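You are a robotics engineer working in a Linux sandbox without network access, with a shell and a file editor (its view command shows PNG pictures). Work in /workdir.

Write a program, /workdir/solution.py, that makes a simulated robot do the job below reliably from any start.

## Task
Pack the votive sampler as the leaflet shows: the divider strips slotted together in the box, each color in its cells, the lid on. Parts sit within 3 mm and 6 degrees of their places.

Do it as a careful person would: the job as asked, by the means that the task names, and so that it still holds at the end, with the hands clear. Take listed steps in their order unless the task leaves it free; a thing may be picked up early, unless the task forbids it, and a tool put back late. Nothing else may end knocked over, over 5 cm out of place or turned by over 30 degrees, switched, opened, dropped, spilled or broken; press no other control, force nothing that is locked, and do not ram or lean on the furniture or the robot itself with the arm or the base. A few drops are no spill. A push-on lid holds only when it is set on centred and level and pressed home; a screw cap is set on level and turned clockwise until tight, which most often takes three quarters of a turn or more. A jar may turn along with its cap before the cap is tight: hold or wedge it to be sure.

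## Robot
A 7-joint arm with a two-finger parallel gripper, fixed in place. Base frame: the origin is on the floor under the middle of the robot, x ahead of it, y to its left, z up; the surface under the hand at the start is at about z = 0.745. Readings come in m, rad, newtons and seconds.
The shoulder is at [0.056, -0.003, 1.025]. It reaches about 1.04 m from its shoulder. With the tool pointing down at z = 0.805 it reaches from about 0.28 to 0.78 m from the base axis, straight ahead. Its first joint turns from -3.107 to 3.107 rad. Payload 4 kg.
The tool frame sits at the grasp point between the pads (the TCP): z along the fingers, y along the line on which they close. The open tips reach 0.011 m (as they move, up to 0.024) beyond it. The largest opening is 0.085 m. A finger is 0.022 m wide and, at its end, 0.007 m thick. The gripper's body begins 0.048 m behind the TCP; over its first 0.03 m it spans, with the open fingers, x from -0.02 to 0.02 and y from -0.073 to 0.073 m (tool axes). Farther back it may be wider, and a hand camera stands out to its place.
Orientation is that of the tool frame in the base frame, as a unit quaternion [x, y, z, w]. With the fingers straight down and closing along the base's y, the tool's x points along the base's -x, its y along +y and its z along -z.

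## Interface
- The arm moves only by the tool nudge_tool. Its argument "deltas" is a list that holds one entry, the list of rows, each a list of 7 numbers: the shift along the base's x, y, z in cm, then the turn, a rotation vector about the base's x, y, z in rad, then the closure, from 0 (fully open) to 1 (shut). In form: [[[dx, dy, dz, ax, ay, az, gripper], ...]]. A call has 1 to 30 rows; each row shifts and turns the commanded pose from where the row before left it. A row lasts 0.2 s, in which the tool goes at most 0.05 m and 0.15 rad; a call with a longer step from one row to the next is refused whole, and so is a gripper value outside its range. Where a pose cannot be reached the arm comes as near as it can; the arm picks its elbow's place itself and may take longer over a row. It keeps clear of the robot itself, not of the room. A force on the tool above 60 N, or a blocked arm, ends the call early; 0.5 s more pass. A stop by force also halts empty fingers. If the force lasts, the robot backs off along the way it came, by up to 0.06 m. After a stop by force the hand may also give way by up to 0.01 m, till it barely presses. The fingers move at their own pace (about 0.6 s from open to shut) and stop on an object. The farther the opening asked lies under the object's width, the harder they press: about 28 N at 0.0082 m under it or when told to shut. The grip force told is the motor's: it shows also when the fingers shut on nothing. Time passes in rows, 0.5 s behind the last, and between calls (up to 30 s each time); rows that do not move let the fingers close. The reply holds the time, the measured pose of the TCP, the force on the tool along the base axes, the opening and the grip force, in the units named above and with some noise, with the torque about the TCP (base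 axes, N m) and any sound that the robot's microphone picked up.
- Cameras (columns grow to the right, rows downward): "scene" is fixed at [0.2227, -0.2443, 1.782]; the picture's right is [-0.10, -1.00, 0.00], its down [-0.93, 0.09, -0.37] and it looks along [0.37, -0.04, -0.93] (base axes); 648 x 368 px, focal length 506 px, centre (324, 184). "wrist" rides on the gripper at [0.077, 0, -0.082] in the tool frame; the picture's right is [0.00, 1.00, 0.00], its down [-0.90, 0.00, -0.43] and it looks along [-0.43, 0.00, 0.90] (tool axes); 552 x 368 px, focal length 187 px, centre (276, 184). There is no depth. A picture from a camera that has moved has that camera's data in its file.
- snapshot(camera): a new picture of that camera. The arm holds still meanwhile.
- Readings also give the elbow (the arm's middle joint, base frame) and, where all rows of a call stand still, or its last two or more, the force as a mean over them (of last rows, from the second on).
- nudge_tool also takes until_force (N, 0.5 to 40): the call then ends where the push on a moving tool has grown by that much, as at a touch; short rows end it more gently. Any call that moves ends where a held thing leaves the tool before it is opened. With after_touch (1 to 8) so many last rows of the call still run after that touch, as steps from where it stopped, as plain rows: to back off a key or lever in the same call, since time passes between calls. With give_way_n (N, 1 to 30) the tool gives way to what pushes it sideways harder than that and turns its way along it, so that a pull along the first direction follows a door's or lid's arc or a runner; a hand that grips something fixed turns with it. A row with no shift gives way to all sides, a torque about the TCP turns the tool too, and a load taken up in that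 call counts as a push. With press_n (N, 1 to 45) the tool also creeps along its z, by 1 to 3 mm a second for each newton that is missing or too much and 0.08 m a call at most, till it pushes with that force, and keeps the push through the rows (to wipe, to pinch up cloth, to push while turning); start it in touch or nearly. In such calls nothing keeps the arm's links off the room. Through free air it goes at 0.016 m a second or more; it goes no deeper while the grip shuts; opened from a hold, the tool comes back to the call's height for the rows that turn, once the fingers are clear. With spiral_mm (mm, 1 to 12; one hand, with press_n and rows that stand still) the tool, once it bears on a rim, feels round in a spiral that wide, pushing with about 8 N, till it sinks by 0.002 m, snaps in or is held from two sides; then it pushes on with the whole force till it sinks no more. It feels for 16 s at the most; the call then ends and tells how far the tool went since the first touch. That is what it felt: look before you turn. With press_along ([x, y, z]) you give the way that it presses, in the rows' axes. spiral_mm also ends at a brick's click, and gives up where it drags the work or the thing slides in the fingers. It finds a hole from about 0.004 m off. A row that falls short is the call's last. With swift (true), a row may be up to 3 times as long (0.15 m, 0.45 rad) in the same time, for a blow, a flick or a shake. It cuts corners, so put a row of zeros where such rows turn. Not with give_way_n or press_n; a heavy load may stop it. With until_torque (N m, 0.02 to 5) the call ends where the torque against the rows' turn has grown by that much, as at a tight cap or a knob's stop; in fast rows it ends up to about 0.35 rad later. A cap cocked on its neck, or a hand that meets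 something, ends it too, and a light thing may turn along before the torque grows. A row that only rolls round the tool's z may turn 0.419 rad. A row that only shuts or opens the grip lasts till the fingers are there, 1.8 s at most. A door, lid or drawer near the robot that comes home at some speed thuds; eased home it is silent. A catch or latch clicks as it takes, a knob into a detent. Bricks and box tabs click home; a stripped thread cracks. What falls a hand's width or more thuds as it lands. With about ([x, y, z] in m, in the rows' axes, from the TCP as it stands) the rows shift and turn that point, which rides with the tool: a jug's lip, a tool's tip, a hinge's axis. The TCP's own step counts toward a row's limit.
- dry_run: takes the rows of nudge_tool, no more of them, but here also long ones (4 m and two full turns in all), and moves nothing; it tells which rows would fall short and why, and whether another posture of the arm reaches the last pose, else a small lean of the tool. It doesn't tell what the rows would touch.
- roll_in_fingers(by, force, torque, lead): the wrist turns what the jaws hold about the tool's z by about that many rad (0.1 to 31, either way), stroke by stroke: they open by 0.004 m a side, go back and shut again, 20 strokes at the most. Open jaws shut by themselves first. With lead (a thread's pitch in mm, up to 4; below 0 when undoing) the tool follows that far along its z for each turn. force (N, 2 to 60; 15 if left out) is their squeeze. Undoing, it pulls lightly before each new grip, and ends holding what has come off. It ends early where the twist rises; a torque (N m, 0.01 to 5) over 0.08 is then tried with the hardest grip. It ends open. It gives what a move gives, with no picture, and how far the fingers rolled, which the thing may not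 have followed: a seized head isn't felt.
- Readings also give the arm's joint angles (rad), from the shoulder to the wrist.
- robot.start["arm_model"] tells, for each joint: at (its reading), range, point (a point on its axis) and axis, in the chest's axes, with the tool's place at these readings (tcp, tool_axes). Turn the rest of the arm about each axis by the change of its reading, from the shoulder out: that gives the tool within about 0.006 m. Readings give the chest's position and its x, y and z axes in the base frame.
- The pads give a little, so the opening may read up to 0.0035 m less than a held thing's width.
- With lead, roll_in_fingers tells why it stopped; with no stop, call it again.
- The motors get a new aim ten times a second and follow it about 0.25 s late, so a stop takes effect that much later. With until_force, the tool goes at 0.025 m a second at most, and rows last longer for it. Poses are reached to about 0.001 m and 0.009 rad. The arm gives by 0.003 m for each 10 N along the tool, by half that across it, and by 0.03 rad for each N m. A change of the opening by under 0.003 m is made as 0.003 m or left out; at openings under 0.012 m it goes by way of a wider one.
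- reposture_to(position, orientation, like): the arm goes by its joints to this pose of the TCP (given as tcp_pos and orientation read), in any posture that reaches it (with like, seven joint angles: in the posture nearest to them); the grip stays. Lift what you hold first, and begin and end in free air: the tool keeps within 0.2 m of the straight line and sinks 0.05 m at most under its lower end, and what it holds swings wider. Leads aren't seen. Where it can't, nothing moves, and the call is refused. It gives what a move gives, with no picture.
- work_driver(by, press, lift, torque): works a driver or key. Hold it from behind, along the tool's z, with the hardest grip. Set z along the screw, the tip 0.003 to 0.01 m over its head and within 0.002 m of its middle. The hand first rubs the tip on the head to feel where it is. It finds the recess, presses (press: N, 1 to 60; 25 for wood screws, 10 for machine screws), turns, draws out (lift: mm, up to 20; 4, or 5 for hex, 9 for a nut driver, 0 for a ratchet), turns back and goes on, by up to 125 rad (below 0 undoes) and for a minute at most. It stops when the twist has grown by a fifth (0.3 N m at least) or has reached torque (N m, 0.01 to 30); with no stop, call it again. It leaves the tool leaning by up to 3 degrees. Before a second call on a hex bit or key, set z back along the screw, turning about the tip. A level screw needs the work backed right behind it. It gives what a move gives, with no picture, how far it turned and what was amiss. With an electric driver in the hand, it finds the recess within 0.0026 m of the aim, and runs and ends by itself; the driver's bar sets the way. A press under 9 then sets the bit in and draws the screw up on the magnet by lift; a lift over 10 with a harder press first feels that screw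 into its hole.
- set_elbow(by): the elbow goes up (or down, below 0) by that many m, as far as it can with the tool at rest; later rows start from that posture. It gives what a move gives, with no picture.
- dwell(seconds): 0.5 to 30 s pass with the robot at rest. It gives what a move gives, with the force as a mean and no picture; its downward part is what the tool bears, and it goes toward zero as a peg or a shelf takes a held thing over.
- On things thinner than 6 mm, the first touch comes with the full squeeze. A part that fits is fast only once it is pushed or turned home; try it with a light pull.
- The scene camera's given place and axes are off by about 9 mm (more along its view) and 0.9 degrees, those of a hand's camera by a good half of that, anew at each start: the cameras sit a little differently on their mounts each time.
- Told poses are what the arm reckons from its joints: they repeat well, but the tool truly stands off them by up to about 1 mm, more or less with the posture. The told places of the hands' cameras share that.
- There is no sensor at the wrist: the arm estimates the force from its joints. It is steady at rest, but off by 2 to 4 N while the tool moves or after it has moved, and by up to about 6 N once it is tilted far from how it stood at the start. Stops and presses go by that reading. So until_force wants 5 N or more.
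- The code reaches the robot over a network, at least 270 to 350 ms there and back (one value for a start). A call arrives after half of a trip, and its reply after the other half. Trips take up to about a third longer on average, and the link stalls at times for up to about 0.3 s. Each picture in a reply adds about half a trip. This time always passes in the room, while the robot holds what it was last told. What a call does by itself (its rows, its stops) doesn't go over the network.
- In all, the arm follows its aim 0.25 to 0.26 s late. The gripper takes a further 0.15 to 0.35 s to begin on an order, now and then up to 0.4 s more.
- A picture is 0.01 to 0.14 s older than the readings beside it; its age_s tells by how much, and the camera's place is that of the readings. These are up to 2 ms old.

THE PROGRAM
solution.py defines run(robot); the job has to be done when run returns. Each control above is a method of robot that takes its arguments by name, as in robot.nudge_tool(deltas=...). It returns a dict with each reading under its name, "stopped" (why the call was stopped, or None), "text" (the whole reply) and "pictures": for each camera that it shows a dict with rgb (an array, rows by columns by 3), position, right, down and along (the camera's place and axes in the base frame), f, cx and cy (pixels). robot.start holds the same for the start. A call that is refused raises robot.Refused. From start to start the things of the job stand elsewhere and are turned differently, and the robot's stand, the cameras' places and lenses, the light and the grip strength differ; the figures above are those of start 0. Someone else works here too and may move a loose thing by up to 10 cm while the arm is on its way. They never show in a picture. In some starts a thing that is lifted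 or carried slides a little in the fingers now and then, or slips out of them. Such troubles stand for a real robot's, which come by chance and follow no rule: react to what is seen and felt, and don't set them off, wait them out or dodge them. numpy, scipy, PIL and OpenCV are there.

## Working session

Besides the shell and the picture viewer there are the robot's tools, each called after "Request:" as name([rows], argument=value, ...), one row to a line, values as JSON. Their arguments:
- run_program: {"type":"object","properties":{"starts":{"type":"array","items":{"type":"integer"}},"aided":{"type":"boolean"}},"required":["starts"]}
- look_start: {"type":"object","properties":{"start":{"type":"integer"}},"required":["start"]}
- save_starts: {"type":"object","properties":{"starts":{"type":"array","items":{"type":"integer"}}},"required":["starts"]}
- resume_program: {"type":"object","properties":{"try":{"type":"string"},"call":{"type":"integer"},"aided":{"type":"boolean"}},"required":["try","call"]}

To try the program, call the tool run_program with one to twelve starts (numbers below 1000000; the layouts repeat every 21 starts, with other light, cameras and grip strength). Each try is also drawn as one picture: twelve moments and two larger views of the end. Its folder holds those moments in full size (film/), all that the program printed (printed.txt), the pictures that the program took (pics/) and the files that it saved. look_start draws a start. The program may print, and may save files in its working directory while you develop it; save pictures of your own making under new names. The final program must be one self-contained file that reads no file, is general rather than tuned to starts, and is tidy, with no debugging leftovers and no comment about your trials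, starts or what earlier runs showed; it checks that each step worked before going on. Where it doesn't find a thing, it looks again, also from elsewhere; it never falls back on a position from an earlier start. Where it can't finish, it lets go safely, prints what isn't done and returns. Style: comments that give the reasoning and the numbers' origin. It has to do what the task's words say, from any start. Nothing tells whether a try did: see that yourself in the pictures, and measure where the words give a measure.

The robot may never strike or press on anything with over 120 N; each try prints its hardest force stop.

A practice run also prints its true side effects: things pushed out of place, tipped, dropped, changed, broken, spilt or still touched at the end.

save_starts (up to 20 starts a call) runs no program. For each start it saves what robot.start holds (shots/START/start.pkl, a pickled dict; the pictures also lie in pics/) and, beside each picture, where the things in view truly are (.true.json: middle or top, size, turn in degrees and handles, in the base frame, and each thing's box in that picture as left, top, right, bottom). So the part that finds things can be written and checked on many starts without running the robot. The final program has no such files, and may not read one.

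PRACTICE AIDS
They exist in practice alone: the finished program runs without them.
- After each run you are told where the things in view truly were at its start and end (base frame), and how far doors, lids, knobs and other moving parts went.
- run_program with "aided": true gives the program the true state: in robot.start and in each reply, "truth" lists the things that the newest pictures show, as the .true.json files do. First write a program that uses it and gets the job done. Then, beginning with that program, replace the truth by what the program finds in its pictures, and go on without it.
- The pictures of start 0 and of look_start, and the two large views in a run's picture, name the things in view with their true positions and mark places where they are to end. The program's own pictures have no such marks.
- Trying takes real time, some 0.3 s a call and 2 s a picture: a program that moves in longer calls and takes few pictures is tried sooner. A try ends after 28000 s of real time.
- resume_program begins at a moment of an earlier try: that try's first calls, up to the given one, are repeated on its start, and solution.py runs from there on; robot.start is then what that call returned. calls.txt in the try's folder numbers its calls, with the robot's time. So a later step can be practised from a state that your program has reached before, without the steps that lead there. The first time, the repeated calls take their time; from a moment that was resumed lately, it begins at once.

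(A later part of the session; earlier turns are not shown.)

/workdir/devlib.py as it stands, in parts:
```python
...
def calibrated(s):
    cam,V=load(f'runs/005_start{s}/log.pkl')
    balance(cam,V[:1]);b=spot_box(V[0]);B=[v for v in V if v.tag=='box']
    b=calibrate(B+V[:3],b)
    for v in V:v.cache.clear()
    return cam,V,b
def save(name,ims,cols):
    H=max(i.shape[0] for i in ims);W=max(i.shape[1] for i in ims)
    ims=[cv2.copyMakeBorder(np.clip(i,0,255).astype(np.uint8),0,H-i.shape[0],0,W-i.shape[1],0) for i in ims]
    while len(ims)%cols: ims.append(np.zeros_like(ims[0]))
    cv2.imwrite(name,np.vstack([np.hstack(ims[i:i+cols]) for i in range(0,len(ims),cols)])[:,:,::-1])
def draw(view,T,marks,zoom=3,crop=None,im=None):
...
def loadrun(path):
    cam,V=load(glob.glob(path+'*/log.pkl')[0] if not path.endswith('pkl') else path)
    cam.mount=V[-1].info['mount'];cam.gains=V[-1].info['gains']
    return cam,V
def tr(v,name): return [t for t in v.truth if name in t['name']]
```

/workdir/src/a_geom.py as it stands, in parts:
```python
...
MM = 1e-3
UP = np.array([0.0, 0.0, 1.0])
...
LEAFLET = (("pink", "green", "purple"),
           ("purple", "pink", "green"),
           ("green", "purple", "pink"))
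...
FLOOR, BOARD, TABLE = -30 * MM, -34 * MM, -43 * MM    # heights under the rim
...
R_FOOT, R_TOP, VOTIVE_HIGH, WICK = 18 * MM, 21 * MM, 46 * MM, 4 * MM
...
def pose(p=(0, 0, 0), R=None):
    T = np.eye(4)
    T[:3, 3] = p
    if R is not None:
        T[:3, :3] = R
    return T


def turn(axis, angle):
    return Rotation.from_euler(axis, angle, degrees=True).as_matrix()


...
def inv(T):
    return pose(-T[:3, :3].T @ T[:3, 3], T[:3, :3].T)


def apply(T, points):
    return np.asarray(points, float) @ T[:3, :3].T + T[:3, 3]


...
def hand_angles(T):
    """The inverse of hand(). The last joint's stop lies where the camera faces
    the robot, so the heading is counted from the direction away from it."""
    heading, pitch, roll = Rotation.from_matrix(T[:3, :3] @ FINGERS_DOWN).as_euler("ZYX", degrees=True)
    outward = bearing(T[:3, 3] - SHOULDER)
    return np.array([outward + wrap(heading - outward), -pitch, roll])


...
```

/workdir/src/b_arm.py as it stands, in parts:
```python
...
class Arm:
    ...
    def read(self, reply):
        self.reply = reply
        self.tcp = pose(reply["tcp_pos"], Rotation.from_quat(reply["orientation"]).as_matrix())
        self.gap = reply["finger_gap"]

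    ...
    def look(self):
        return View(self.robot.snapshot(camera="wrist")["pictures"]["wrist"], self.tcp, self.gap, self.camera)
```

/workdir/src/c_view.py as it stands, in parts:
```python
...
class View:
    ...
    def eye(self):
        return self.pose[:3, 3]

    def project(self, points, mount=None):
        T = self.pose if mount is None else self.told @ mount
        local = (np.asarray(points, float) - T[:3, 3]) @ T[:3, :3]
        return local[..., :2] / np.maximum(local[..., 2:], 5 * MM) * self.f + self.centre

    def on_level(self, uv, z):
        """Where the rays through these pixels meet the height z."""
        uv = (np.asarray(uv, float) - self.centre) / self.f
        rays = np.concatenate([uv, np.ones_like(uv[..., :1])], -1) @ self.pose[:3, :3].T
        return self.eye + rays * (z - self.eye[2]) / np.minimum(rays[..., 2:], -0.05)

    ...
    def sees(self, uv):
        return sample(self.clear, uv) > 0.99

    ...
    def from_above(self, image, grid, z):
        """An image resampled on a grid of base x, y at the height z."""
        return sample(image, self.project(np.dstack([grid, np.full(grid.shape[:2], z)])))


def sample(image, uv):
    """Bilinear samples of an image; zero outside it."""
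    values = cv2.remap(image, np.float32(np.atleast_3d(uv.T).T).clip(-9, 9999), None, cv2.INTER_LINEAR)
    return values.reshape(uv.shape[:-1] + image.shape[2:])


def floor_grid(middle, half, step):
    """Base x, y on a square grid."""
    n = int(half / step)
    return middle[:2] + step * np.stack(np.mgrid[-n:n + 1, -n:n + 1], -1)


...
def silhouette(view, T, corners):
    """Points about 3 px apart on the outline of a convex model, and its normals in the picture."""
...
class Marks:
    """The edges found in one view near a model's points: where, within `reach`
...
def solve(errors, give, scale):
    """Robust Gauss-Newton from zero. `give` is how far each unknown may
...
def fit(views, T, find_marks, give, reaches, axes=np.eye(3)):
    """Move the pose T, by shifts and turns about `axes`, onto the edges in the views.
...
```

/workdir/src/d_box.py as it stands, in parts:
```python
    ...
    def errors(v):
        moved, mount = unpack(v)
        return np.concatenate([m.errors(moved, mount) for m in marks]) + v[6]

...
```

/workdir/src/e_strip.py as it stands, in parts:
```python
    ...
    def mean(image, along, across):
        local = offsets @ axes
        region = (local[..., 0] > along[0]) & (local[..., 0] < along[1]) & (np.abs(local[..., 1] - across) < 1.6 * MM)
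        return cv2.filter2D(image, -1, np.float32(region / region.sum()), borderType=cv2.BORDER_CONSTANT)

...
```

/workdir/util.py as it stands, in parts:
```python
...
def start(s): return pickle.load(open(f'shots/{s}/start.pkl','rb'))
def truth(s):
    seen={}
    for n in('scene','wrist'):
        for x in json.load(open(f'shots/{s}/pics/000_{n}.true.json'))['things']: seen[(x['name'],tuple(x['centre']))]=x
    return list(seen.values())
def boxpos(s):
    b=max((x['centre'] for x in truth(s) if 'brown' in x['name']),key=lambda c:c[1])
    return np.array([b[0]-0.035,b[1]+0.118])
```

```bash
cd /workdir && cat > t8.py <<'E'
from devlib import *
cam,V=loadrun('runs/006_start0')
ims=[]
for ids in (range(10,16),range(18,24),range(26,32),range(34,40)):
  v=V[ids[0]];held=inv(v.tcp)@pose([.614,v.tcp[1,3],.7815],turn('z',hand_angles(v.tcp)[0]))
  for i in ids:
    v=V[i];S=tr(v,'strip');T=v.tcp@held
    t=min(S,key=lambda t:np.linalg.norm(t['centre']-v.tcp[:3,3]))
    out=[]
    for g in (1,2.2):
      for x0,x1 in((33,50),(50,67)):
        ys=np.arange(-5,5,.05)*MM
        P=np.stack(np.meshgrid(np.linspace(x0,x1,40)*MM,ys,[0],indexing='ij'),-1)[:,:,0]
        pr=sample((v.raw/255)**g,v.project(apply(T,P))).mean(0)
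        d=np.linalg.norm(pr[8:]-pr[:-8],axis=1);y=ys[4:-4]
        e=[]
        for m in(y<0,y>0):
            dd=d*m*(np.abs(y)<2.6*MM);w=np.clip(dd-.5*dd.max(),0,None);e.append(w@y/w.sum())
        out.append((e[1]-e[0])*1e3)
      out.append((e[1]+e[0])*500)
    print(i,t['name'][:5],round((t['centre'][2]-v.tcp[2,3])*1e3+19.4,1),t['tilt'],np.round(out,2))
    P=np.stack(np.meshgrid(np.arange(-85,85,.15)*MM,np.arange(-4,4,.15)*MM,[0]),-1)[:,:,0]
    ims.append(np.clip(sample(v.raw,v.project(apply(T,P)))*1.5,0,255))
save('pics/a.png',ims,1)
E
python t8.py
```

```text
10 brown 0.1 0 [ 3.61  3.53 -0.06  3.21  3.25 -0.01]
11 brown -0.2 0 [ 3.56  3.57 -0.63  3.42  3.45 -0.67]
12 brown -4.1 4 [3.05 3.18 0.47 3.14 3.23 0.49]
13 brown -3.4 4 [3.08 3.16 0.68 3.16 3.1  0.74]
14 brown -3.6 0 [3.18 2.76 0.56 3.26 2.78 0.59]
15 brown -3.7 0 [2.99 2.92 0.51 2.83 2.73 0.57]
18 brown -0.1 0 [ 3.57  3.37 -0.12  3.15  3.15 -0.07]
19 brown -0.3 0 [ 3.53  3.92 -0.17  3.35  3.94 -0.25]
20 brown -0.2 4 [3.14 3.31 0.69 3.21 3.34 0.7 ]
21 brown -0.6 4 [3.2  3.4  0.3  3.28 3.44 0.32]
22 brown -0.2 0 [3.21 2.9  0.59 3.28 2.9  0.63]
23 brown -0.1 0 [2.92 3.06 0.65 2.76 2.88 0.7 ]
26 white 0.0 0 [ 3.75  3.45 -0.05  3.36  3.18 -0.03]
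27 white 0.1 0 [ 3.49  3.7  -0.54  3.39  3.58 -0.59]
28 white 0.8 4 [ 3.51  3.51 -0.63  3.37  3.42 -0.67]
29 white 0.0 4 [ 3.56  3.55 -0.28  3.32  3.41 -0.3 ]
30 white 0.0 0 [ 3.6   3.56 -0.02  3.36  3.41 -0.04]
31 white 0.2 0 [ 3.63  3.61 -0.31  3.3   3.32 -0.32]
34 white -0.8 0 [3.66 3.4  0.07 3.24 3.12 0.12]
35 white -14.4 2 [ 2.9   3.27 -0.44  2.65  2.98 -0.48]
36 white -15.0 4 [ 3.4   3.29 -0.56  3.18  3.11 -0.53]
37 white -13.7 9 [ 2.98  2.94 -0.68  2.65  2.71 -0.66]
38 white -13.2 9 [ 2.86  2.85 -0.59  2.59  2.6  -0.58]
39 white -13.2 9 [ 2.86  2.83 -0.47  2.59  2.59 -0.45]
```

View /workdir/pics/a.png

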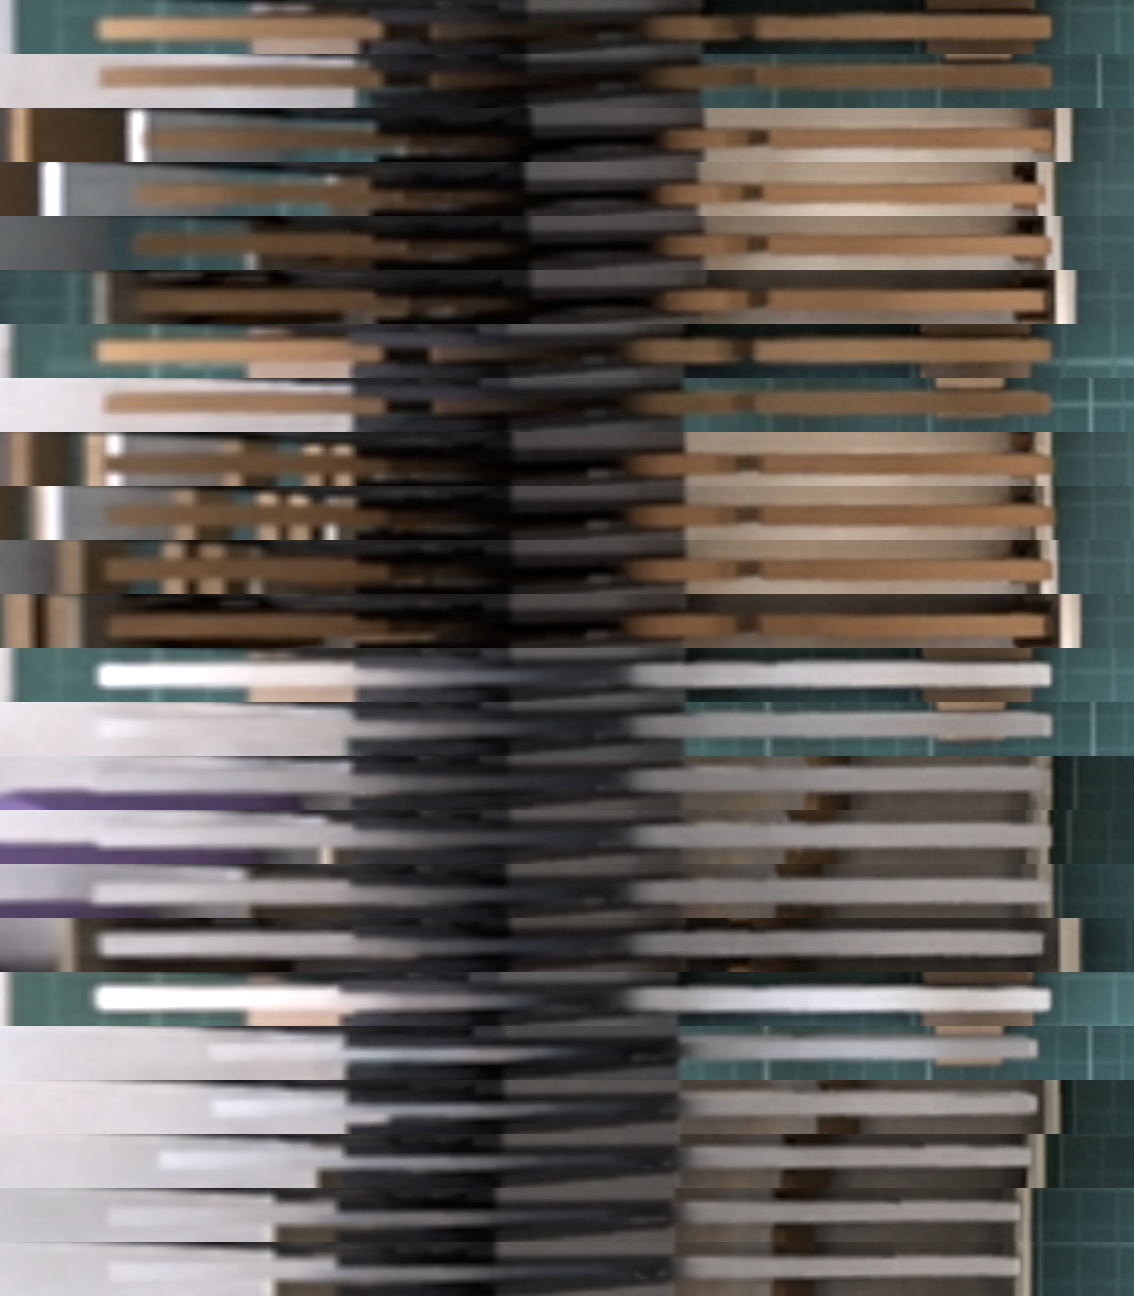

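```bash
cd /workdir && cat util.py && cat > t9.py <<'E'
from util import *
import numpy as np,cv2
ims=[]
for s in range(20):
    T=truth(s);b=boxpos(s)
    print(s,np.round(b[:2],3),[(t['name'][:3],np.round(np.array(t['centre'][:2])-b[:2],3).tolist(),t['yaw'],t['tilt']) for t in T if t['tilt']>2])
for s in (1,6,10,14,16,13):
    p=start(s)['pictures']['scene'];b=boxpos(s)
    X,Y=np.meshgrid(np.arange(.5,-.3,-.0025),np.arange(.7,-.7,-.0025),indexing='ij')
    P=np.stack([X+b[0],Y+b[1],X*0+.745],-1)-p['position'];R=np.column_stack([p['right'],p['down'],p['along']]);L=P@R
    uv=L[...,:2]/L[...,2:]*p['f']+[p['cx'],p['cy']]
    im=cv2.remap(np.asarray(p['rgb']),np.float32(uv),None,1)
    im[::40,::4]=(255,255,0);im[::4,::40]=(255,255,0);cv2.putText(im,str(s),(5,20),0,.7,(255,0,0),2);ims.append(im)
cv2.imwrite('pics/a.png',np.vstack([np.hstack(ims[:3]),np.hstack(ims[3:])])[:,:,::-1])
E
python t9.py
```

```text
import pickle,json,glob,numpy as np,cv2
def cam_of(f):
    j=json.load(open(f[:-4]+'.json')); j={k:np.array(v) if isinstance(v,list) else v for k,v in j.items()}
    j['rgb']=cv2.imread(f)[:,:,::-1].copy(); return j
def proj(c,P):
    d=np.asarray(P)-c['position']; z=d@c['along']
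    return np.stack([c['cx']+c['f']*(d@c['right'])/z,c['cy']+c['f']*(d@c['down'])/z],-1)
def ray(c,u,v):
    return c['along']+c['right']*(u-c['cx'])/c['f']+c['down']*(v-c['cy'])/c['f']
def tri(obs):
    A=np.zeros((3,3));b=np.zeros(3)
    for c,(u,v) in obs:
        r=ray(c,u,v);r/=np.linalg.norm(r);M=np.eye(3)-np.outer(r,r);A+=M;b+=M@c['position']
    return np.linalg.solve(A,b)
def start(s): return pickle.load(open(f'shots/{s}/start.pkl','rb'))
def truth(s):
    seen={}
    for n in('scene','wrist'):
        for x in json.load(open(f'shots/{s}/pics/000_{n}.true.json'))['things']: seen[(x['name'],tuple(x['centre']))]=x
    return list(seen.values())
def boxpos(s):
    b=max((x['centre'] for x in truth(s) if 'brown' in x['name']),key=lambda c:c[1])
    return np.array([b[0]-0.035,b[1]+0.118])
0 [ 0.58 -0.26] []
1 [ 0.58 -0.11] [('pin', [-0.152, 0.337], -95.0, 88)]
2 [ 0.63 -0.16] []
3 [ 0.63 -0.21] []
4 [ 0.58 -0.16] [('win', [-0.03, -0.385], -107.0, 5)]
5 [ 0.58 -0.11] [('gre', [-0.118, 0.221], -28.0, 15), ('win', [-0.034, -0.377], -115.0, 5)]
6 [ 0.58 -0.21] [('pin', [-0.153, 0.152], -89.0, 88)]
7 [ 0.58 -0.21] []
8 [0.58 0.09] [('win', [0.033, -0.426], 126.0, 4)]
9 [ 0.58 -0.11] [('gre', [-0.146, 0.296], -87.0, 88), ('gre', [0.23, 0.29], 90.0, 88)]
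10 [ 0.63 -0.16] [('pin', [-0.143, 0.276], 97.0, 88)]
11 [ 0.58 -0.11] [('win', [-0.033, -0.396], 28.0, 4)]
12 [ 0.58 -0.26] [('pin', [-0.118, 0.354], -133.0, 15)]
13 [ 0.63 -0.16] [('gre', [-0.151, 0.21], 82.0, 88), ('win', [0.007, -0.419], 45.0, 4)]
14 [ 0.58 -0.11] [('gre', [0.238, 0.32], -82.0, 88)]
15 [ 0.63 -0.11] []
16 [ 0.63 -0.16] [('gre', [0.233, 0.339], -99.0, 88)]
17 [ 0.58 -0.16] []
18 [ 0.63 -0.06] []
19 [ 0.63 -0.16] []
```

View /workdir/pics/a.png

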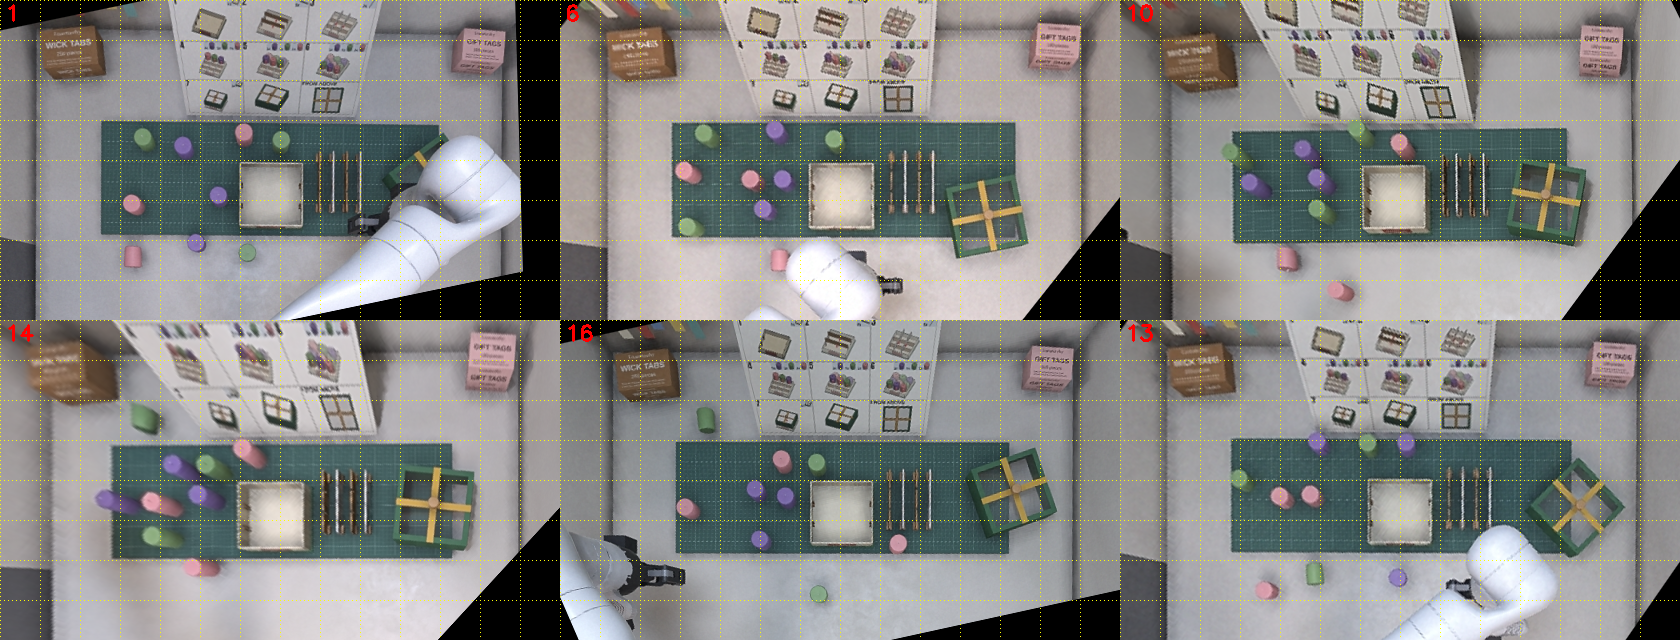

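```bash
cd /workdir && cat > src/f_votive.py <<'E'

# ----------------------------------------------------------------- votives

# A votive's frame lies in the middle of its wax, with z toward the wick.
RING = np.array([turn("z", angle)[:, 0] for angle in range(0, 360, 10)])
VOTIVE = np.vstack([R_FOOT * RING - VOTIVE_HIGH / 2 * UP, R_TOP * RING + VOTIVE_HIGH / 2 * UP])
R_MIDDLE = (R_FOOT + R_TOP) / 2
LYING = 90 - np.degrees((R_TOP - R_FOOT) / VOTIVE_HIGH)     # the lean of one that rests on its side


class Votive:
    def __init__(self, colour, T):
        self.colour, self.pose = colour, T

    @property
    def middle(self):
        return self.pose[:3, 3]

    @property
    def lean(self):
        return lean(self.pose[:3, 2])

    def marks(self, view, T, reach):
        yield Marks(view, T, *silhouette(view, T, VOTIVE), view.mask(self.colour), reach)

    def outline(self, view):
        """Its picture, as a mask."""
        image = np.zeros(view.raw.shape[:2], np.uint8)
        corners = view.project(apply(self.pose, VOTIVE)).clip(-999, 1999)
        return cv2.fillConvexPoly(image, cv2.convexHull(corners.round().astype(np.int32)), 1)

    def is_gone(self, view):
        """Whether the view shows its place without it."""
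        inside = self.outline(view)
        visible = (inside * view.clear).sum()
        return (view.sees(view.project(self.middle)) and visible > 0.6 * inside.sum()
                and (inside * view.mask(self.colour)).sum() < 0.35 * visible)


def fit_votive(views, colour, middle):
    """The votive near `middle` that explains the views best, standing or lying, and how well."""
    votive, best = Votive(colour, None), -1.0
    size = views[0].f * R_MIDDLE / np.linalg.norm(middle - views[0].eye)        # its radius in pixels
    # One view cannot tell a small lean from a shift, nor the height well.
    rise, tip = (10 * MM, 0.2) if len(views) > 1 else (2 * MM, 0)
    for R in [np.eye(3)] + [turn("ZY", [yaw, LYING]) for yaw in range(0, 360, 45)]:
        standing = R[2, 2] == 1
        give = (20 * MM, 20 * MM, rise, tip, tip, 0 if standing else 0.5)
        T, share, _ = fit(views, pose(middle, R), votive.marks, give, (0.6 * size, 0.3 * size + 1, 3, 2))
        if share + 0.1 * standing > best:
            votive.pose, best = T, share + 0.1 * standing
        if best > 0.9 and standing:
            break
    return votive, best


def find_votives(view, site):
    """The votives in a view: blobs of their colours that are as wide as they are."""
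    found = []
    for colour in LEAFLET[0]:
        mask = cv2.medianBlur(np.uint8(view.mask(colour)), 3)
        for _ in range(8):
            depth = cv2.distanceTransform(mask, cv2.DIST_L2, 5)
            if depth.max() < 4:
                break
            # The middle of the ridge that runs through the deepest pixel.
            _, ridges = cv2.connectedComponents(np.uint8(depth > 0.8 * depth.max()))
            uv = np.argwhere(ridges == ridges.flat[depth.argmax()]).mean(0)[::-1]
            middle = view.on_level(uv, site.board_z + VOTIVE_HIGH / 2)
            middle = view.on_level(uv, site.ground(middle) + VOTIVE_HIGH / 2)
            radius = depth.max() / view.f * apply(inv(view.pose), middle)[2]
            cv2.circle(mask, uv.round().astype(int), int(1.3 * depth.max()) + 1, 0, -1)
            if 0.5 * R_MIDDLE < radius and site.holds(middle):
                votive, share = fit_votive([view], colour, middle)
                if share > 0.5 and all(np.linalg.norm(votive.middle - v.middle) > 1.5 * R_FOOT for v in found):
                    found.append(votive)
                    mask[cv2.dilate(votive.outline(view), np.ones((3, 3), np.uint8)) > 0] = 0
    return found

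E
cat > src/h_site.py <<'E'

# ------------------------------------------------------------ the workplace

def cuboid(T, half):
    """The distance field of a cuboid, negative inside."""
    to_local = inv(T)

    def distance(points):
        q = np.abs(apply(to_local, points)) - half
        return np.linalg.norm(np.maximum(q, 0), axis=-1) + np.minimum(q.max(-1), 0)
    return distance


def cylinder(T, radius, low, high):
    """The distance field of a cylinder on the z axis of T."""
    to_local = inv(T)

    def distance(points):
        local = apply(to_local, points)
        q = np.stack([np.hypot(local[..., 0], local[..., 1]) - radius,
                      np.maximum(low - local[..., 2], local[..., 2] - high)], -1)
        return np.linalg.norm(np.maximum(q, 0), axis=-1) + np.minimum(q.max(-1), 0)
    return distance


class Site:
    """What stays put: the table, the packing board with its mat, and the leaflet,
    cartons and walls behind and beside it."""

    def __init__(self, views, box):
        self.board_z, self.table_z = box[2, 3] + BOARD, box[2, 3] + TABLE
        # The board is the rectangle round the mat, seen in whichever views show it.
        grid = floor_grid(box[:2, 3], 0.55, 2 * MM)
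        mat = np.uint8(sum(view.from_above(view.mask("mat"), grid, self.board_z) for view in views) > 0.9)
        mat = cv2.morphologyEx(mat, cv2.MORPH_OPEN, np.ones((7, 7), np.uint8))
        _, parts, stats, _ = cv2.connectedComponentsWithStats(cv2.dilate(mat, np.ones((9, 9), np.uint8)))
        local = (grid[(parts == 1 + stats[1:, 4].argmax()) & (mat > 0)] - box[:2, 3]) @ box[:2, :2]
        low, high = np.percentile(local, [0.2, 99.8], axis=0)
        self.half = (high - low) / 2
        self.frame = box @ pose([*(low + high) / 2, BOARD])
        back = self.half[0]
        # The leaflet, 0.42 m wide, stands 13 mm behind the board and leans back by 30 degrees.
        leaflet = self.frame @ pose([back + 13 * MM, 0, TABLE - BOARD], turn("y", 30))
        self.fixed = [
            cuboid(self.frame @ pose([0, 0, -0.5 + TABLE - BOARD]), [2, 2, 0.5]),
            cuboid(self.frame @ pose([0, 0, -0.1]), [*self.half, 0.1]),
            cuboid(leaflet @ pose([0.1, 0, 0]), [0.1, 0.22, 0.32]),
            # The cartons begin 0.11 m behind the board, the wall 0.15 m to its right.
            cuboid(self.frame @ pose([back + 0.61, 0, 0]), [0.5, 2, 2]),
            cuboid(self.frame @ pose([0, -self.half[1] - 0.65, 0]), [2, 0.5, 2])]

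    def inset(self, point):
        """How far inside the board's outline a point lies."""
        return (self.half - np.abs(apply(inv(self.frame), point)[:2])).min()

    def ground(self, point):
        return self.board_z if self.inset(point) > 0 else self.table_z

    def holds(self, point):
        """Whether a thing may lie there: in front of the leaflet, the cartons and the wall."""
        return self.inset(point) > -0.3 and min(distance(point) for distance in self.fixed[2:]) > 10 * MM

E
cat > t10.py <<'E'
from devlib import *
for s in (1,5,9,13,16,7):
    cam,V,b=calibrated(s)
    site=Site(V[:3],b);print(s,site.half,(site.frame-b)[:3,3])
    off=b[:3,3]-np.r_[tr(V[0],'sampler box')[0]['centre'][:2],.788]
    allt={tuple(t['centre']):t for v in V for t in tr(v,'votive')}
    for tag in('survey','box','votive'):
      E=[];miss=0;bad=[];t0=time.time();n=0
      for i,v in enumerate(V):
        if v.tag!=tag:continue
        F=find_votives(v,site);n+=1
        TT=list(allt.values())
        for f in F:
            t=min(TT,key=lambda t:np.linalg.norm(t['centre']-f.middle));e=(f.middle-t['centre']-off)*1e3
            if np.hypot(*e[:2])>5 or f.colour not in t['name'] or abs(f.lean-t['tilt'])>20:bad.append((i,f.colour,e.round().tolist(),round(f.lean),t['tilt']))
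            else:E.append(e)
        for t in TT:
            uv=v.project(np.array(t['centre']))
            if v.sees(uv) and 20<uv[0]<532 and 20<uv[1]<348 and all(np.linalg.norm(f.middle-t['centre'])>.02 for f in F):miss+=1;bad.append((i,'miss',t['name'][:3],uv.round().tolist()))
      print('  ',tag,len(E),np.mean(E,0).round(1),np.std(E,0).round(1),'%.1fs'%((time.time()-t0)/n),bad)
E
python t10.py
```

```text
1 [0.1372 0.4121] [ 0.045  0.004 -0.034]Traceback (most recent call last):
  File "/workdir/t10.py", line 19, in <module>
    if v.sees(uv) and 20<uv[0]<532 and 20<uv[1]<348 and all(np.linalg.norm(f.middle-t['centre'])>.02 for f in F):miss+=1;bad.append((i,'miss',t['name'][:3],uv.round().tolist()))
       ~~~~~~^^^^
  File "<string>", line 300, in sees
  File "<string>", line 318, in sample
cv2.error: OpenCV(4.12.0) /io/opencv/modules/imgproc/src/imgwarp.cpp:1821: error: (-215:Assertion failed) ((map1.type() == CV_32FC2 || map1.type() == CV_16SC2) && map2.empty()) || (map1.type() == CV_32FC1 && map2.type() == CV_32FC1) in function 'remap'
```

```bash
cd /workdir && python - <<'E'
s=open('src/c_view.py').read()
s=s.replace('''    values = cv2.remap(image, np.float32(np.atleast_3d(uv.T).T).clip(-9, 9999), None, cv2.INTER_LINEAR)
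''','''    rows = np.float32(uv if uv.ndim == 3 else uv.reshape(1, -1, 2)).clip(-9, 9999)
    values = cv2.remap(image, rows, None, cv2.INTER_LINEAR) if uv.size else np.zeros(0)
''')
open('src/c_view.py','w').write(s)
E
python t10.py | cut -c1-420
```

```text
1 [0.1372 0.4121] [ 0.045  0.004 -0.034]
   survey 12 [ 0.4 -0.5 -1.2] [1.7 1.6 3.2] 0.1s [(0, 'pink', [2.0, -7.0, 7.0], 86, 88), (0, 'purple', [3.0, 5.0, -7.0], 0, 0), (0, 'purple', [2.0, 6.0, -15.0], 0, 0), (1, 'pink', [-3.0, -7.0, 4.0], 0, 0), (1, 'green', [-5.0, -8.0, 7.0], 0, 0), (1, 'purple', [-0.0, 16.0, -5.0], 86, 0), (2, 'green', [-3.0, 5.0, 4.0], 0, 0)]
   box 17 [-0.  -1.2  1.8] [2.9 1.3 1.3] 0.3s [(3, 'green', [-6.0, 1.0, 5.0], 0, 0), (3, 'purple', [-8.0, -12.0, 9.0], 0, 0), (3, 'purple', [-4.0, 14.0, -5.0], 86, 0), (4, 'purple', [1.0, -8.0, 9.0], 0, 0), (6, 'purple', [3.0, -4.0, 2.0], 0, 0), (7, 'pink', [-5.0, -2.0, 4.0], 0, 0), (7, 'miss', 'gre', [224.0, 344.0]), (8, 'miss', 'pur', [305.0, 292.0])]
   votive 32 [-0.7  0.   1.4] [1.1 2.1 2.1] 0.2s [(13, 'purple', [-2.0, -9.0, 6.0], 0, 0), (16, 'pink', [6.0, -15.0, -2.0], 0, 0), (16, 'green', [-2.0, -12.0, 8.0], 0, 0), (17, 'pink', [6.0, -11.0, 11.0], 86, 88), (17, 'pink', [-2.0, -10.0, 9.0], 0, 0), (17, 'green', [2.0, -2.0, -5.0], 86, 0), (17, 'purple', [-5.0, -2.0, 4.0], 0, 0), (18, 'pink', [-0.0, -7.0, 8.0], 86, 88), (20, 'green', [-1.0, 5.0, 2.0], 0, 0), (21,
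5 [0.1384 0.4152] [ 0.0449  0.0009 -0.034 ]
   survey 15 [-1.   0.1 -0.4] [0.9 1.6 3.2] 0.1s [(0, 'green', [-1.0, 2.0, -4.0], 86, 15), (0, 'purple', [5.0, 2.0, -10.0], 0, 0), (1, 'pink', [2.0, 4.0, -5.0], 86, 0), (1, 'green', [-2.0, -6.0, 1.0], 86, 0), (1, 'purple', [-4.0, -10.0, 7.0], 0, 0)]
   box 9 [-2.2 -2.2  2. ] [1.1 1.6 1.3] 0.2s [(3, 'pink', [-3.0, -4.0, 3.0], 0, 0), (3, 'green', [-1.0, 5.0, -5.0], 86, 15), (3, 'purple', [0.0, -13.0, 7.0], 0, 0), (3, 'purple', [-6.0, -3.0, 4.0], 0, 0), (4, 'pink', [-4.0, -6.0, 6.0], 0, 0), (6, 'pink', [5.0, 3.0, -2.0], 86, 0), (6, 'green', [5.0, -9.0, 5.0], 86, 15), (6, 'purple', [3.0, -11.0, 6.0], 0, 0), (7, 'purple', [-0.0, -7.0, 4.0], 0, 0), (7, 'purple', [-4.0
   votive 39 [-1.  -0.5  0.9] [1.5 1.9 1.9] 0.3s [(14, 'pink', [0.0, -8.0, 5.0], 86, 0), (14, 'pink', [-2.0, 6.0, -2.0], 0, 0), (14, 'green', [-7.0, -11.0, 9.0], 0, 0), (16, 'pink', [-3.0, -12.0, 10.0], 0, 0), (17, 'pink', [2.0, -8.0, 8.0], 0, 0), (20, 'pink', [-6.0, 4.0, 3.0], 0, 0), (20, 'purple', [24.0, -20.0, -28.0], 0, 0), (21, 'green', [-4.0, 3.0, 3.0], 0, 0), (22, 'pink', [-1.0, -19.0, -8.0], 86, 0), (22, 'pur
9 [0.1375 0.4159] [ 0.0451  0.002  -0.034 ]
   survey 14 [-0.   0.3 -0.3] [1.6 2.  3.3] 0.1s [(0, 'green', [3.0, -6.0, 9.0], 86, 88), (0, 'green', [-4.0, -4.0, 5.0], 86, 88), (1, 'pink', [-2.0, -5.0, 3.0], 0, 0), (1, 'green', [-4.0, -7.0, 6.0], 0, 0), (2, 'green', [-3.0, 7.0, 5.0], 0, 0)]
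   box 9 [-0.1  0.3  2.3] [3.2 1.3 0.9] 0.2s [(3, 'pink', [2.0, -6.0, 5.0], 0, 0), (3, 'purple', [-2.0, -8.0, 5.0], 0, 0), (3, 'purple', [-8.0, -11.0, 7.0], 0, 0), (3, 'miss', 'pur', [273.0, 343.0]), (4, 'pink', [-9.0, -6.0, 10.0], 0, 0), (4, 'green', [-5.0, 0.0, 4.0], 0, 0), (5, 'pink', [-8.0, -3.0, 7.0], 0, 0), (5, 'green', [0.0, 0.0, -0.0], 86, 0), (6, 'pink', [4.0, -6.0, 4.0], 0, 0), (6, 'green', [6.0, -7.0, 5.0]
   votive 27 [-0.8 -0.2  2.3] [1.2 2.1 2.3] 0.2s [(13, 'purple', [1.0, -11.0, 7.0], 0, 0), (13, 'purple', [-0.0, -8.0, 4.0], 86, 0), (14, 'green', [-8.0, 3.0, 3.0], 0, 88), (16, 'green', [-5.0, -7.0, 7.0], 86, 88), (16, 'green', [-1.0, 5.0, 4.0], 0, 0), (16, 'purple', [-3.0, 11.0, -8.0], 86, 0), (17, 'green', [1.0, -6.0, 10.0], 86, 88), (18, 'pink', [-5.0, 4.0, 3.0], 0, 0), (18, 'green', [-5.0, 11.0, 6.0], 0, 0), (19
13 [0.1391 0.4159] [ 0.045  0.002 -0.034]
   survey 15 [-0.3 -0.   0.2] [1.7 1.9 2.1] 0.1s [(0, 'green', [2.0, -6.0, 12.0], 86, 88), (1, 'green', [-6.0, -13.0, 8.0], 0, 0), (1, 'purple', [-3.0, -6.0, 4.0], 0, 0), (2, 'purple', [-3.0, 5.0, 3.0], 0, 0)]
   box 10 [-0.   0.   1.9] [3.5 1.  0.6] 0.2s [(3, 'pink', [-2.0, -10.0, 3.0], 0, 0), (3, 'purple', [7.0, 0.0, 7.0], 0, 0), (5, 'green', [-6.0, -2.0, 4.0], 0, 0), (6, 'pink', [-0.0, -15.0, 12.0], 0, 0), (6, 'pink', [11.0, -15.0, 7.0], 0, 0), (6, 'green', [11.0, -13.0, 10.0], 86, 88), (7, 'pink', [-1.0, -8.0, 4.0], 0, 0), (7, 'green', [-7.0, -5.0, 9.0], 86, 0), (7, 'miss', 'pin', [284.0, 335.0]), (8, 'green', [14.0, 0
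   votive 37 [-0.4  0.   1.2] [1.4 2.4 3.3] 0.2s [(14, 'pink', [-0.0, -3.0, -2.0], 86, 0), (14, 'green', [-1.0, -6.0, 5.0], 86, 88), (15, 'green', [0.0, -8.0, 4.0], 86, 88), (16, 'pink', [-0.0, 9.0, -2.0], 0, 0), (17, 'green', [2.0, -8.0, 8.0], 0, 0), (17, 'purple', [-1.0, 7.0, 4.0], 0, 0), (18, 'green', [5.0, -0.0, 5.0], 86, 88), (18, 'green', [4.0, -4.0, -7.0], 86, 0), (18, 'purple', [-3.0, 4.0, 2.0], 86, 0), (18, 
16 [0.1387 0.4159] [ 0.0452  0.002  -0.034 ]
   survey 17 [-0.7  0.4 -0.8] [1.7 1.5 3.1] 0.2s [(0, 'green', [-7.0, -4.0, 5.0], 86, 88), (1, 'green', [-4.0, -8.0, 6.0], 0, 0), (1, 'green', [3.0, -6.0, 3.0], 0, 0), (1, 'purple', [-2.0, -6.0, 2.0], 86, 0)]
   box 10 [-0.6 -1.2  2.2] [2.6 2.6 0.5] 0.2s [(3, 'pink', [7.0, 9.0, -15.0], 86, 0), (3, 'green', [-5.0, -2.0, 4.0], 0, 0), (3, 'purple', [1.0, -6.0, 3.0], 0, 0), (3, 'purple', [-4.0, -10.0, 7.0], 0, 0), (4, 'pink', [6.0, 6.0, -11.0], 86, 0), (4, 'green', [7.0, -3.0, 5.0], 0, 0), (4, 'purple', [-2.0, -10.0, 10.0], 0, 0), (6, 'purple', [3.0, -7.0, 4.0], 0, 0), (7, 'green', [4.0, -3.0, 3.0], 0, 0), (7, 'green', [-8.0,
   votive 29 [-0.7 -0.4  0.5] [1.3 1.8 2.7] 0.2s [(16, 'pink', [5.0, 6.0, 5.0], 0, 0), (17, 'pink', [-1.0, -14.0, 10.0], 0, 0), (18, 'pink', [3.0, -12.0, 9.0], 0, 0), (18, 'green', [-9.0, -10.0, 10.0], 86, 88), (18, 'miss', 'pur', [226.0, 338.0]), (19, 'green', [-1.0, -5.0, 3.0], 86, 88), (20, 'purple', [-5.0, 2.0, 3.0], 0, 0), (20, 'purple', [-10.0, -1.0, 9.0], 0, 0), (22, 'pink', [-1.0, -14.0, -5.0], 86, 0), (22, '
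7 [0.137 0.415] [ 0.045  0.001 -0.034]
   survey 17 [ 0.   0.1 -0.3] [1.1 1.7 2.2] 0.1s [(0, 'green', [1.0, -5.0, 5.0], 0, 0), (1, 'pink', [2.0, 5.0, -5.0], 86, 0), (1, 'pink', [0.0, -7.0, 3.0], 86, 0), (1, 'green', [-4.0, -7.0, 7.0], 0, 0), (2, 'green', [-3.0, 5.0, 4.0], 0, 0)]
   box 20 [ 0.  -1.6  0.6] [2.5 2.1 4.3] 0.3s [(3, 'green', [-7.0, 2.0, 7.0], 0, 0), (3, 'purple', [5.0, -0.0, 5.0], 0, 0), (4, 'pink', [-8.0, -7.0, 8.0], 0, 0), (4, 'pink', [3.0, -10.0, 10.0], 0, 0), (7, 'purple', [-2.0, -6.0, 4.0], 0, 0), (8, 'pink', [7.0, -4.0, 5.0], 0, 0)]
   votive 27 [ 0.1 -0.1  0.5] [1.2 2.  2.2] 0.2s [(13, 'purple', [0.0, -7.0, 3.0], 0, 0), (15, 'pink', [0.0, -0.0, -2.0], 86, 0), (16, 'pink', [9.0, 0.0, 11.0], 0, 0), (16, 'green', [-1.0, 7.0, 5.0], 0, 0), (16, 'green', [2.0, -11.0, 7.0], 0, 0), (17, 'pink', [-7.0, 1.0, 9.0], 0, 0), (17, 'green', [-4.0, 7.0, 4.0], 0, 0), (17, 'green', [-3.0, -11.0, 7.0], 0, 0), (17, 'green', [2.0, -6.0, 4.0], 0, 0), (18, 'green', [-
```

```bash
cd /workdir && cat > t11.py <<'E'
from devlib import *
ims=[]
for s in (1,5,9,13,16,7):
    cam,V,b=calibrated(s)
    off=b[:3,3]-np.r_[tr(V[0],'sampler box')[0]['centre'][:2],.788]
    allt={tuple(t['centre']):t for v in V for t in tr(v,'votive') if t['tilt']==0}
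    dims=np.array([.018,.021,.046,0.]);P=[np.r_[t['centre'][:2],t['foot_top_z'][0]]+off for t in allt.values()]
    names=[t['name'].split()[0] for t in allt.values()]
    for reach in(4,3,2,2):
        C=np.vstack([dims[0]*RING+dims[3]*UP,dims[1]*RING+dims[2]*UP]);M=[]
        for k,p in enumerate(P):
            for v in V:
                if np.linalg.norm(v.eye-p)<.42 and v.sees(v.project(p)):
                    m=Marks(v,pose(p),*silhouette(v,pose(p),C),v.mask(names[k]),reach)
                    if len(m.points)>10:
                        h=(m.points[:,2]-dims[3])/(dims[2]-dims[3]);M.append((k,m,h[:,None],m.points*[1,1,0]/(dims[0]+h*(dims[1]-dims[0]))[:,None]))
        def err(x):
            d=dims+x[:4];o=[]
            for k,m,h,u in M:
                m.points=u*(d[0]+h*(d[1]-d[0]))+(d[3]+h*(d[2]-d[3]))*UP
                o.append(m.errors(pose(P[k]+np.r_[x[5+2*k:7+2*k],0])))
            return np.concatenate(o)+x[4]
        x=solve(err,[.01]*4+[1]+[.01]*2*len(P),.4);e=err(x);dims=dims+x[:4];P=[p+np.r_[x[5+2*k:7+2*k],0] for k,p in enumerate(P)]
    print(s,dims*1e3,x[4].round(2),np.median(abs(e)).round(2),np.abs(np.array([p[:2]-off[:2]-t['centre'][:2] for p,t in zip(P,allt.values())])).max().round(4))
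    if s in(1,16):
      for k,m,h,u in sorted(M,key=lambda a:-len(a[1].points))[:12:3]: ims.append(draw(m.view,pose(P[k]),[m],3,400))
save('pics/a.png',ims,4)
E
python t11.py
```

```text
1 [19.9885 21.0986 47.4803  1.9175] -0.31 0.33 0.0005
5 [20.091  21.0159 47.5281  2.0215] -0.35 0.29 0.0003
9 [19.828  20.8942 47.3589  1.9153] -0.08 0.31 0.0006
13 [19.8855 21.0424 47.0892  1.8011] -0.21 0.29 0.0008
16 [19.9928 21.0221 47.0969  1.6945] -0.3 0.29 0.0006
7 [19.9179 20.9516 47.4196  2.0224] -0.2 0.29 0.0006
```

View /workdir/pics/a.png

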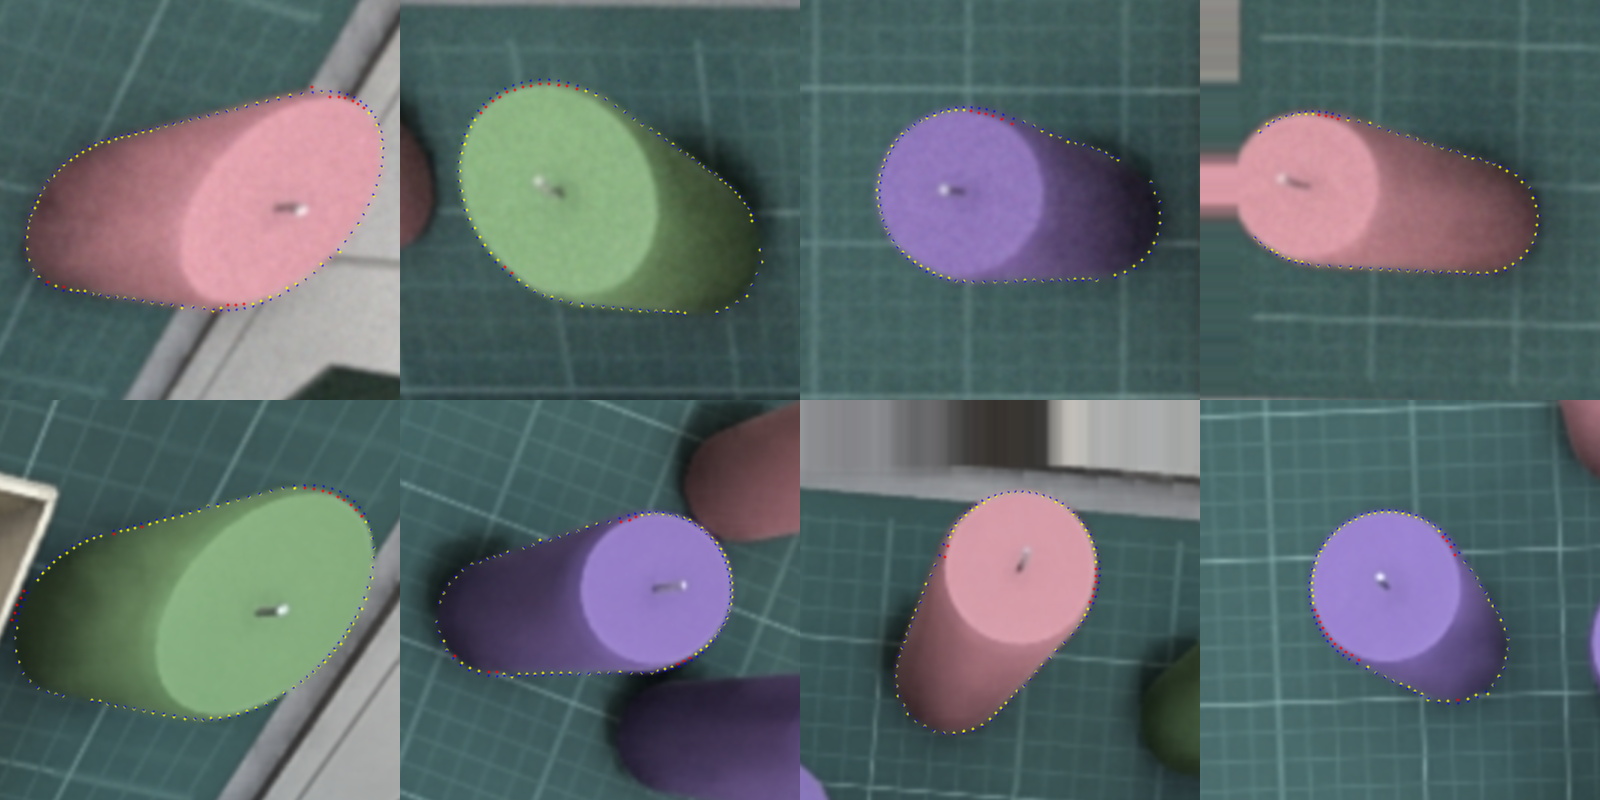

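```bash
cd /workdir && cat > t12.py <<'E'
from devlib import *
ims=[]
for s in (1,9,13,16):
    cam,V,b=calibrated(s)
    allt={tuple(t['centre']):t for v in V for t in tr(v,'votive') if t['tilt']>50}
    for t in allt.values():
        p=np.array(t['centre'])
        W=sorted([v for v in V if v.sees(v.project(p))],key=lambda v:np.linalg.norm(v.eye-p))[:3]
        for v in W:
            im=cv2.getRectSubPix(v.raw*np.float32(cam.gains*1.25),(100,100),tuple(v.project(p)))
            im=np.clip(cv2.resize(im,None,fx=3,fy=3,interpolation=cv2.INTER_CUBIC),0,255).astype(np.uint8)
            cv2.putText(im,'%d %s'%(s,((v.eye-p)*1e3).round()),(3,14),0,.5,(255,255,0));ims.append(im)
save('pics/a.png',[ims[3*j+i] for i in range(3) for j in range(5)],5)
E
python t12.py
```

```text
(no output)
```

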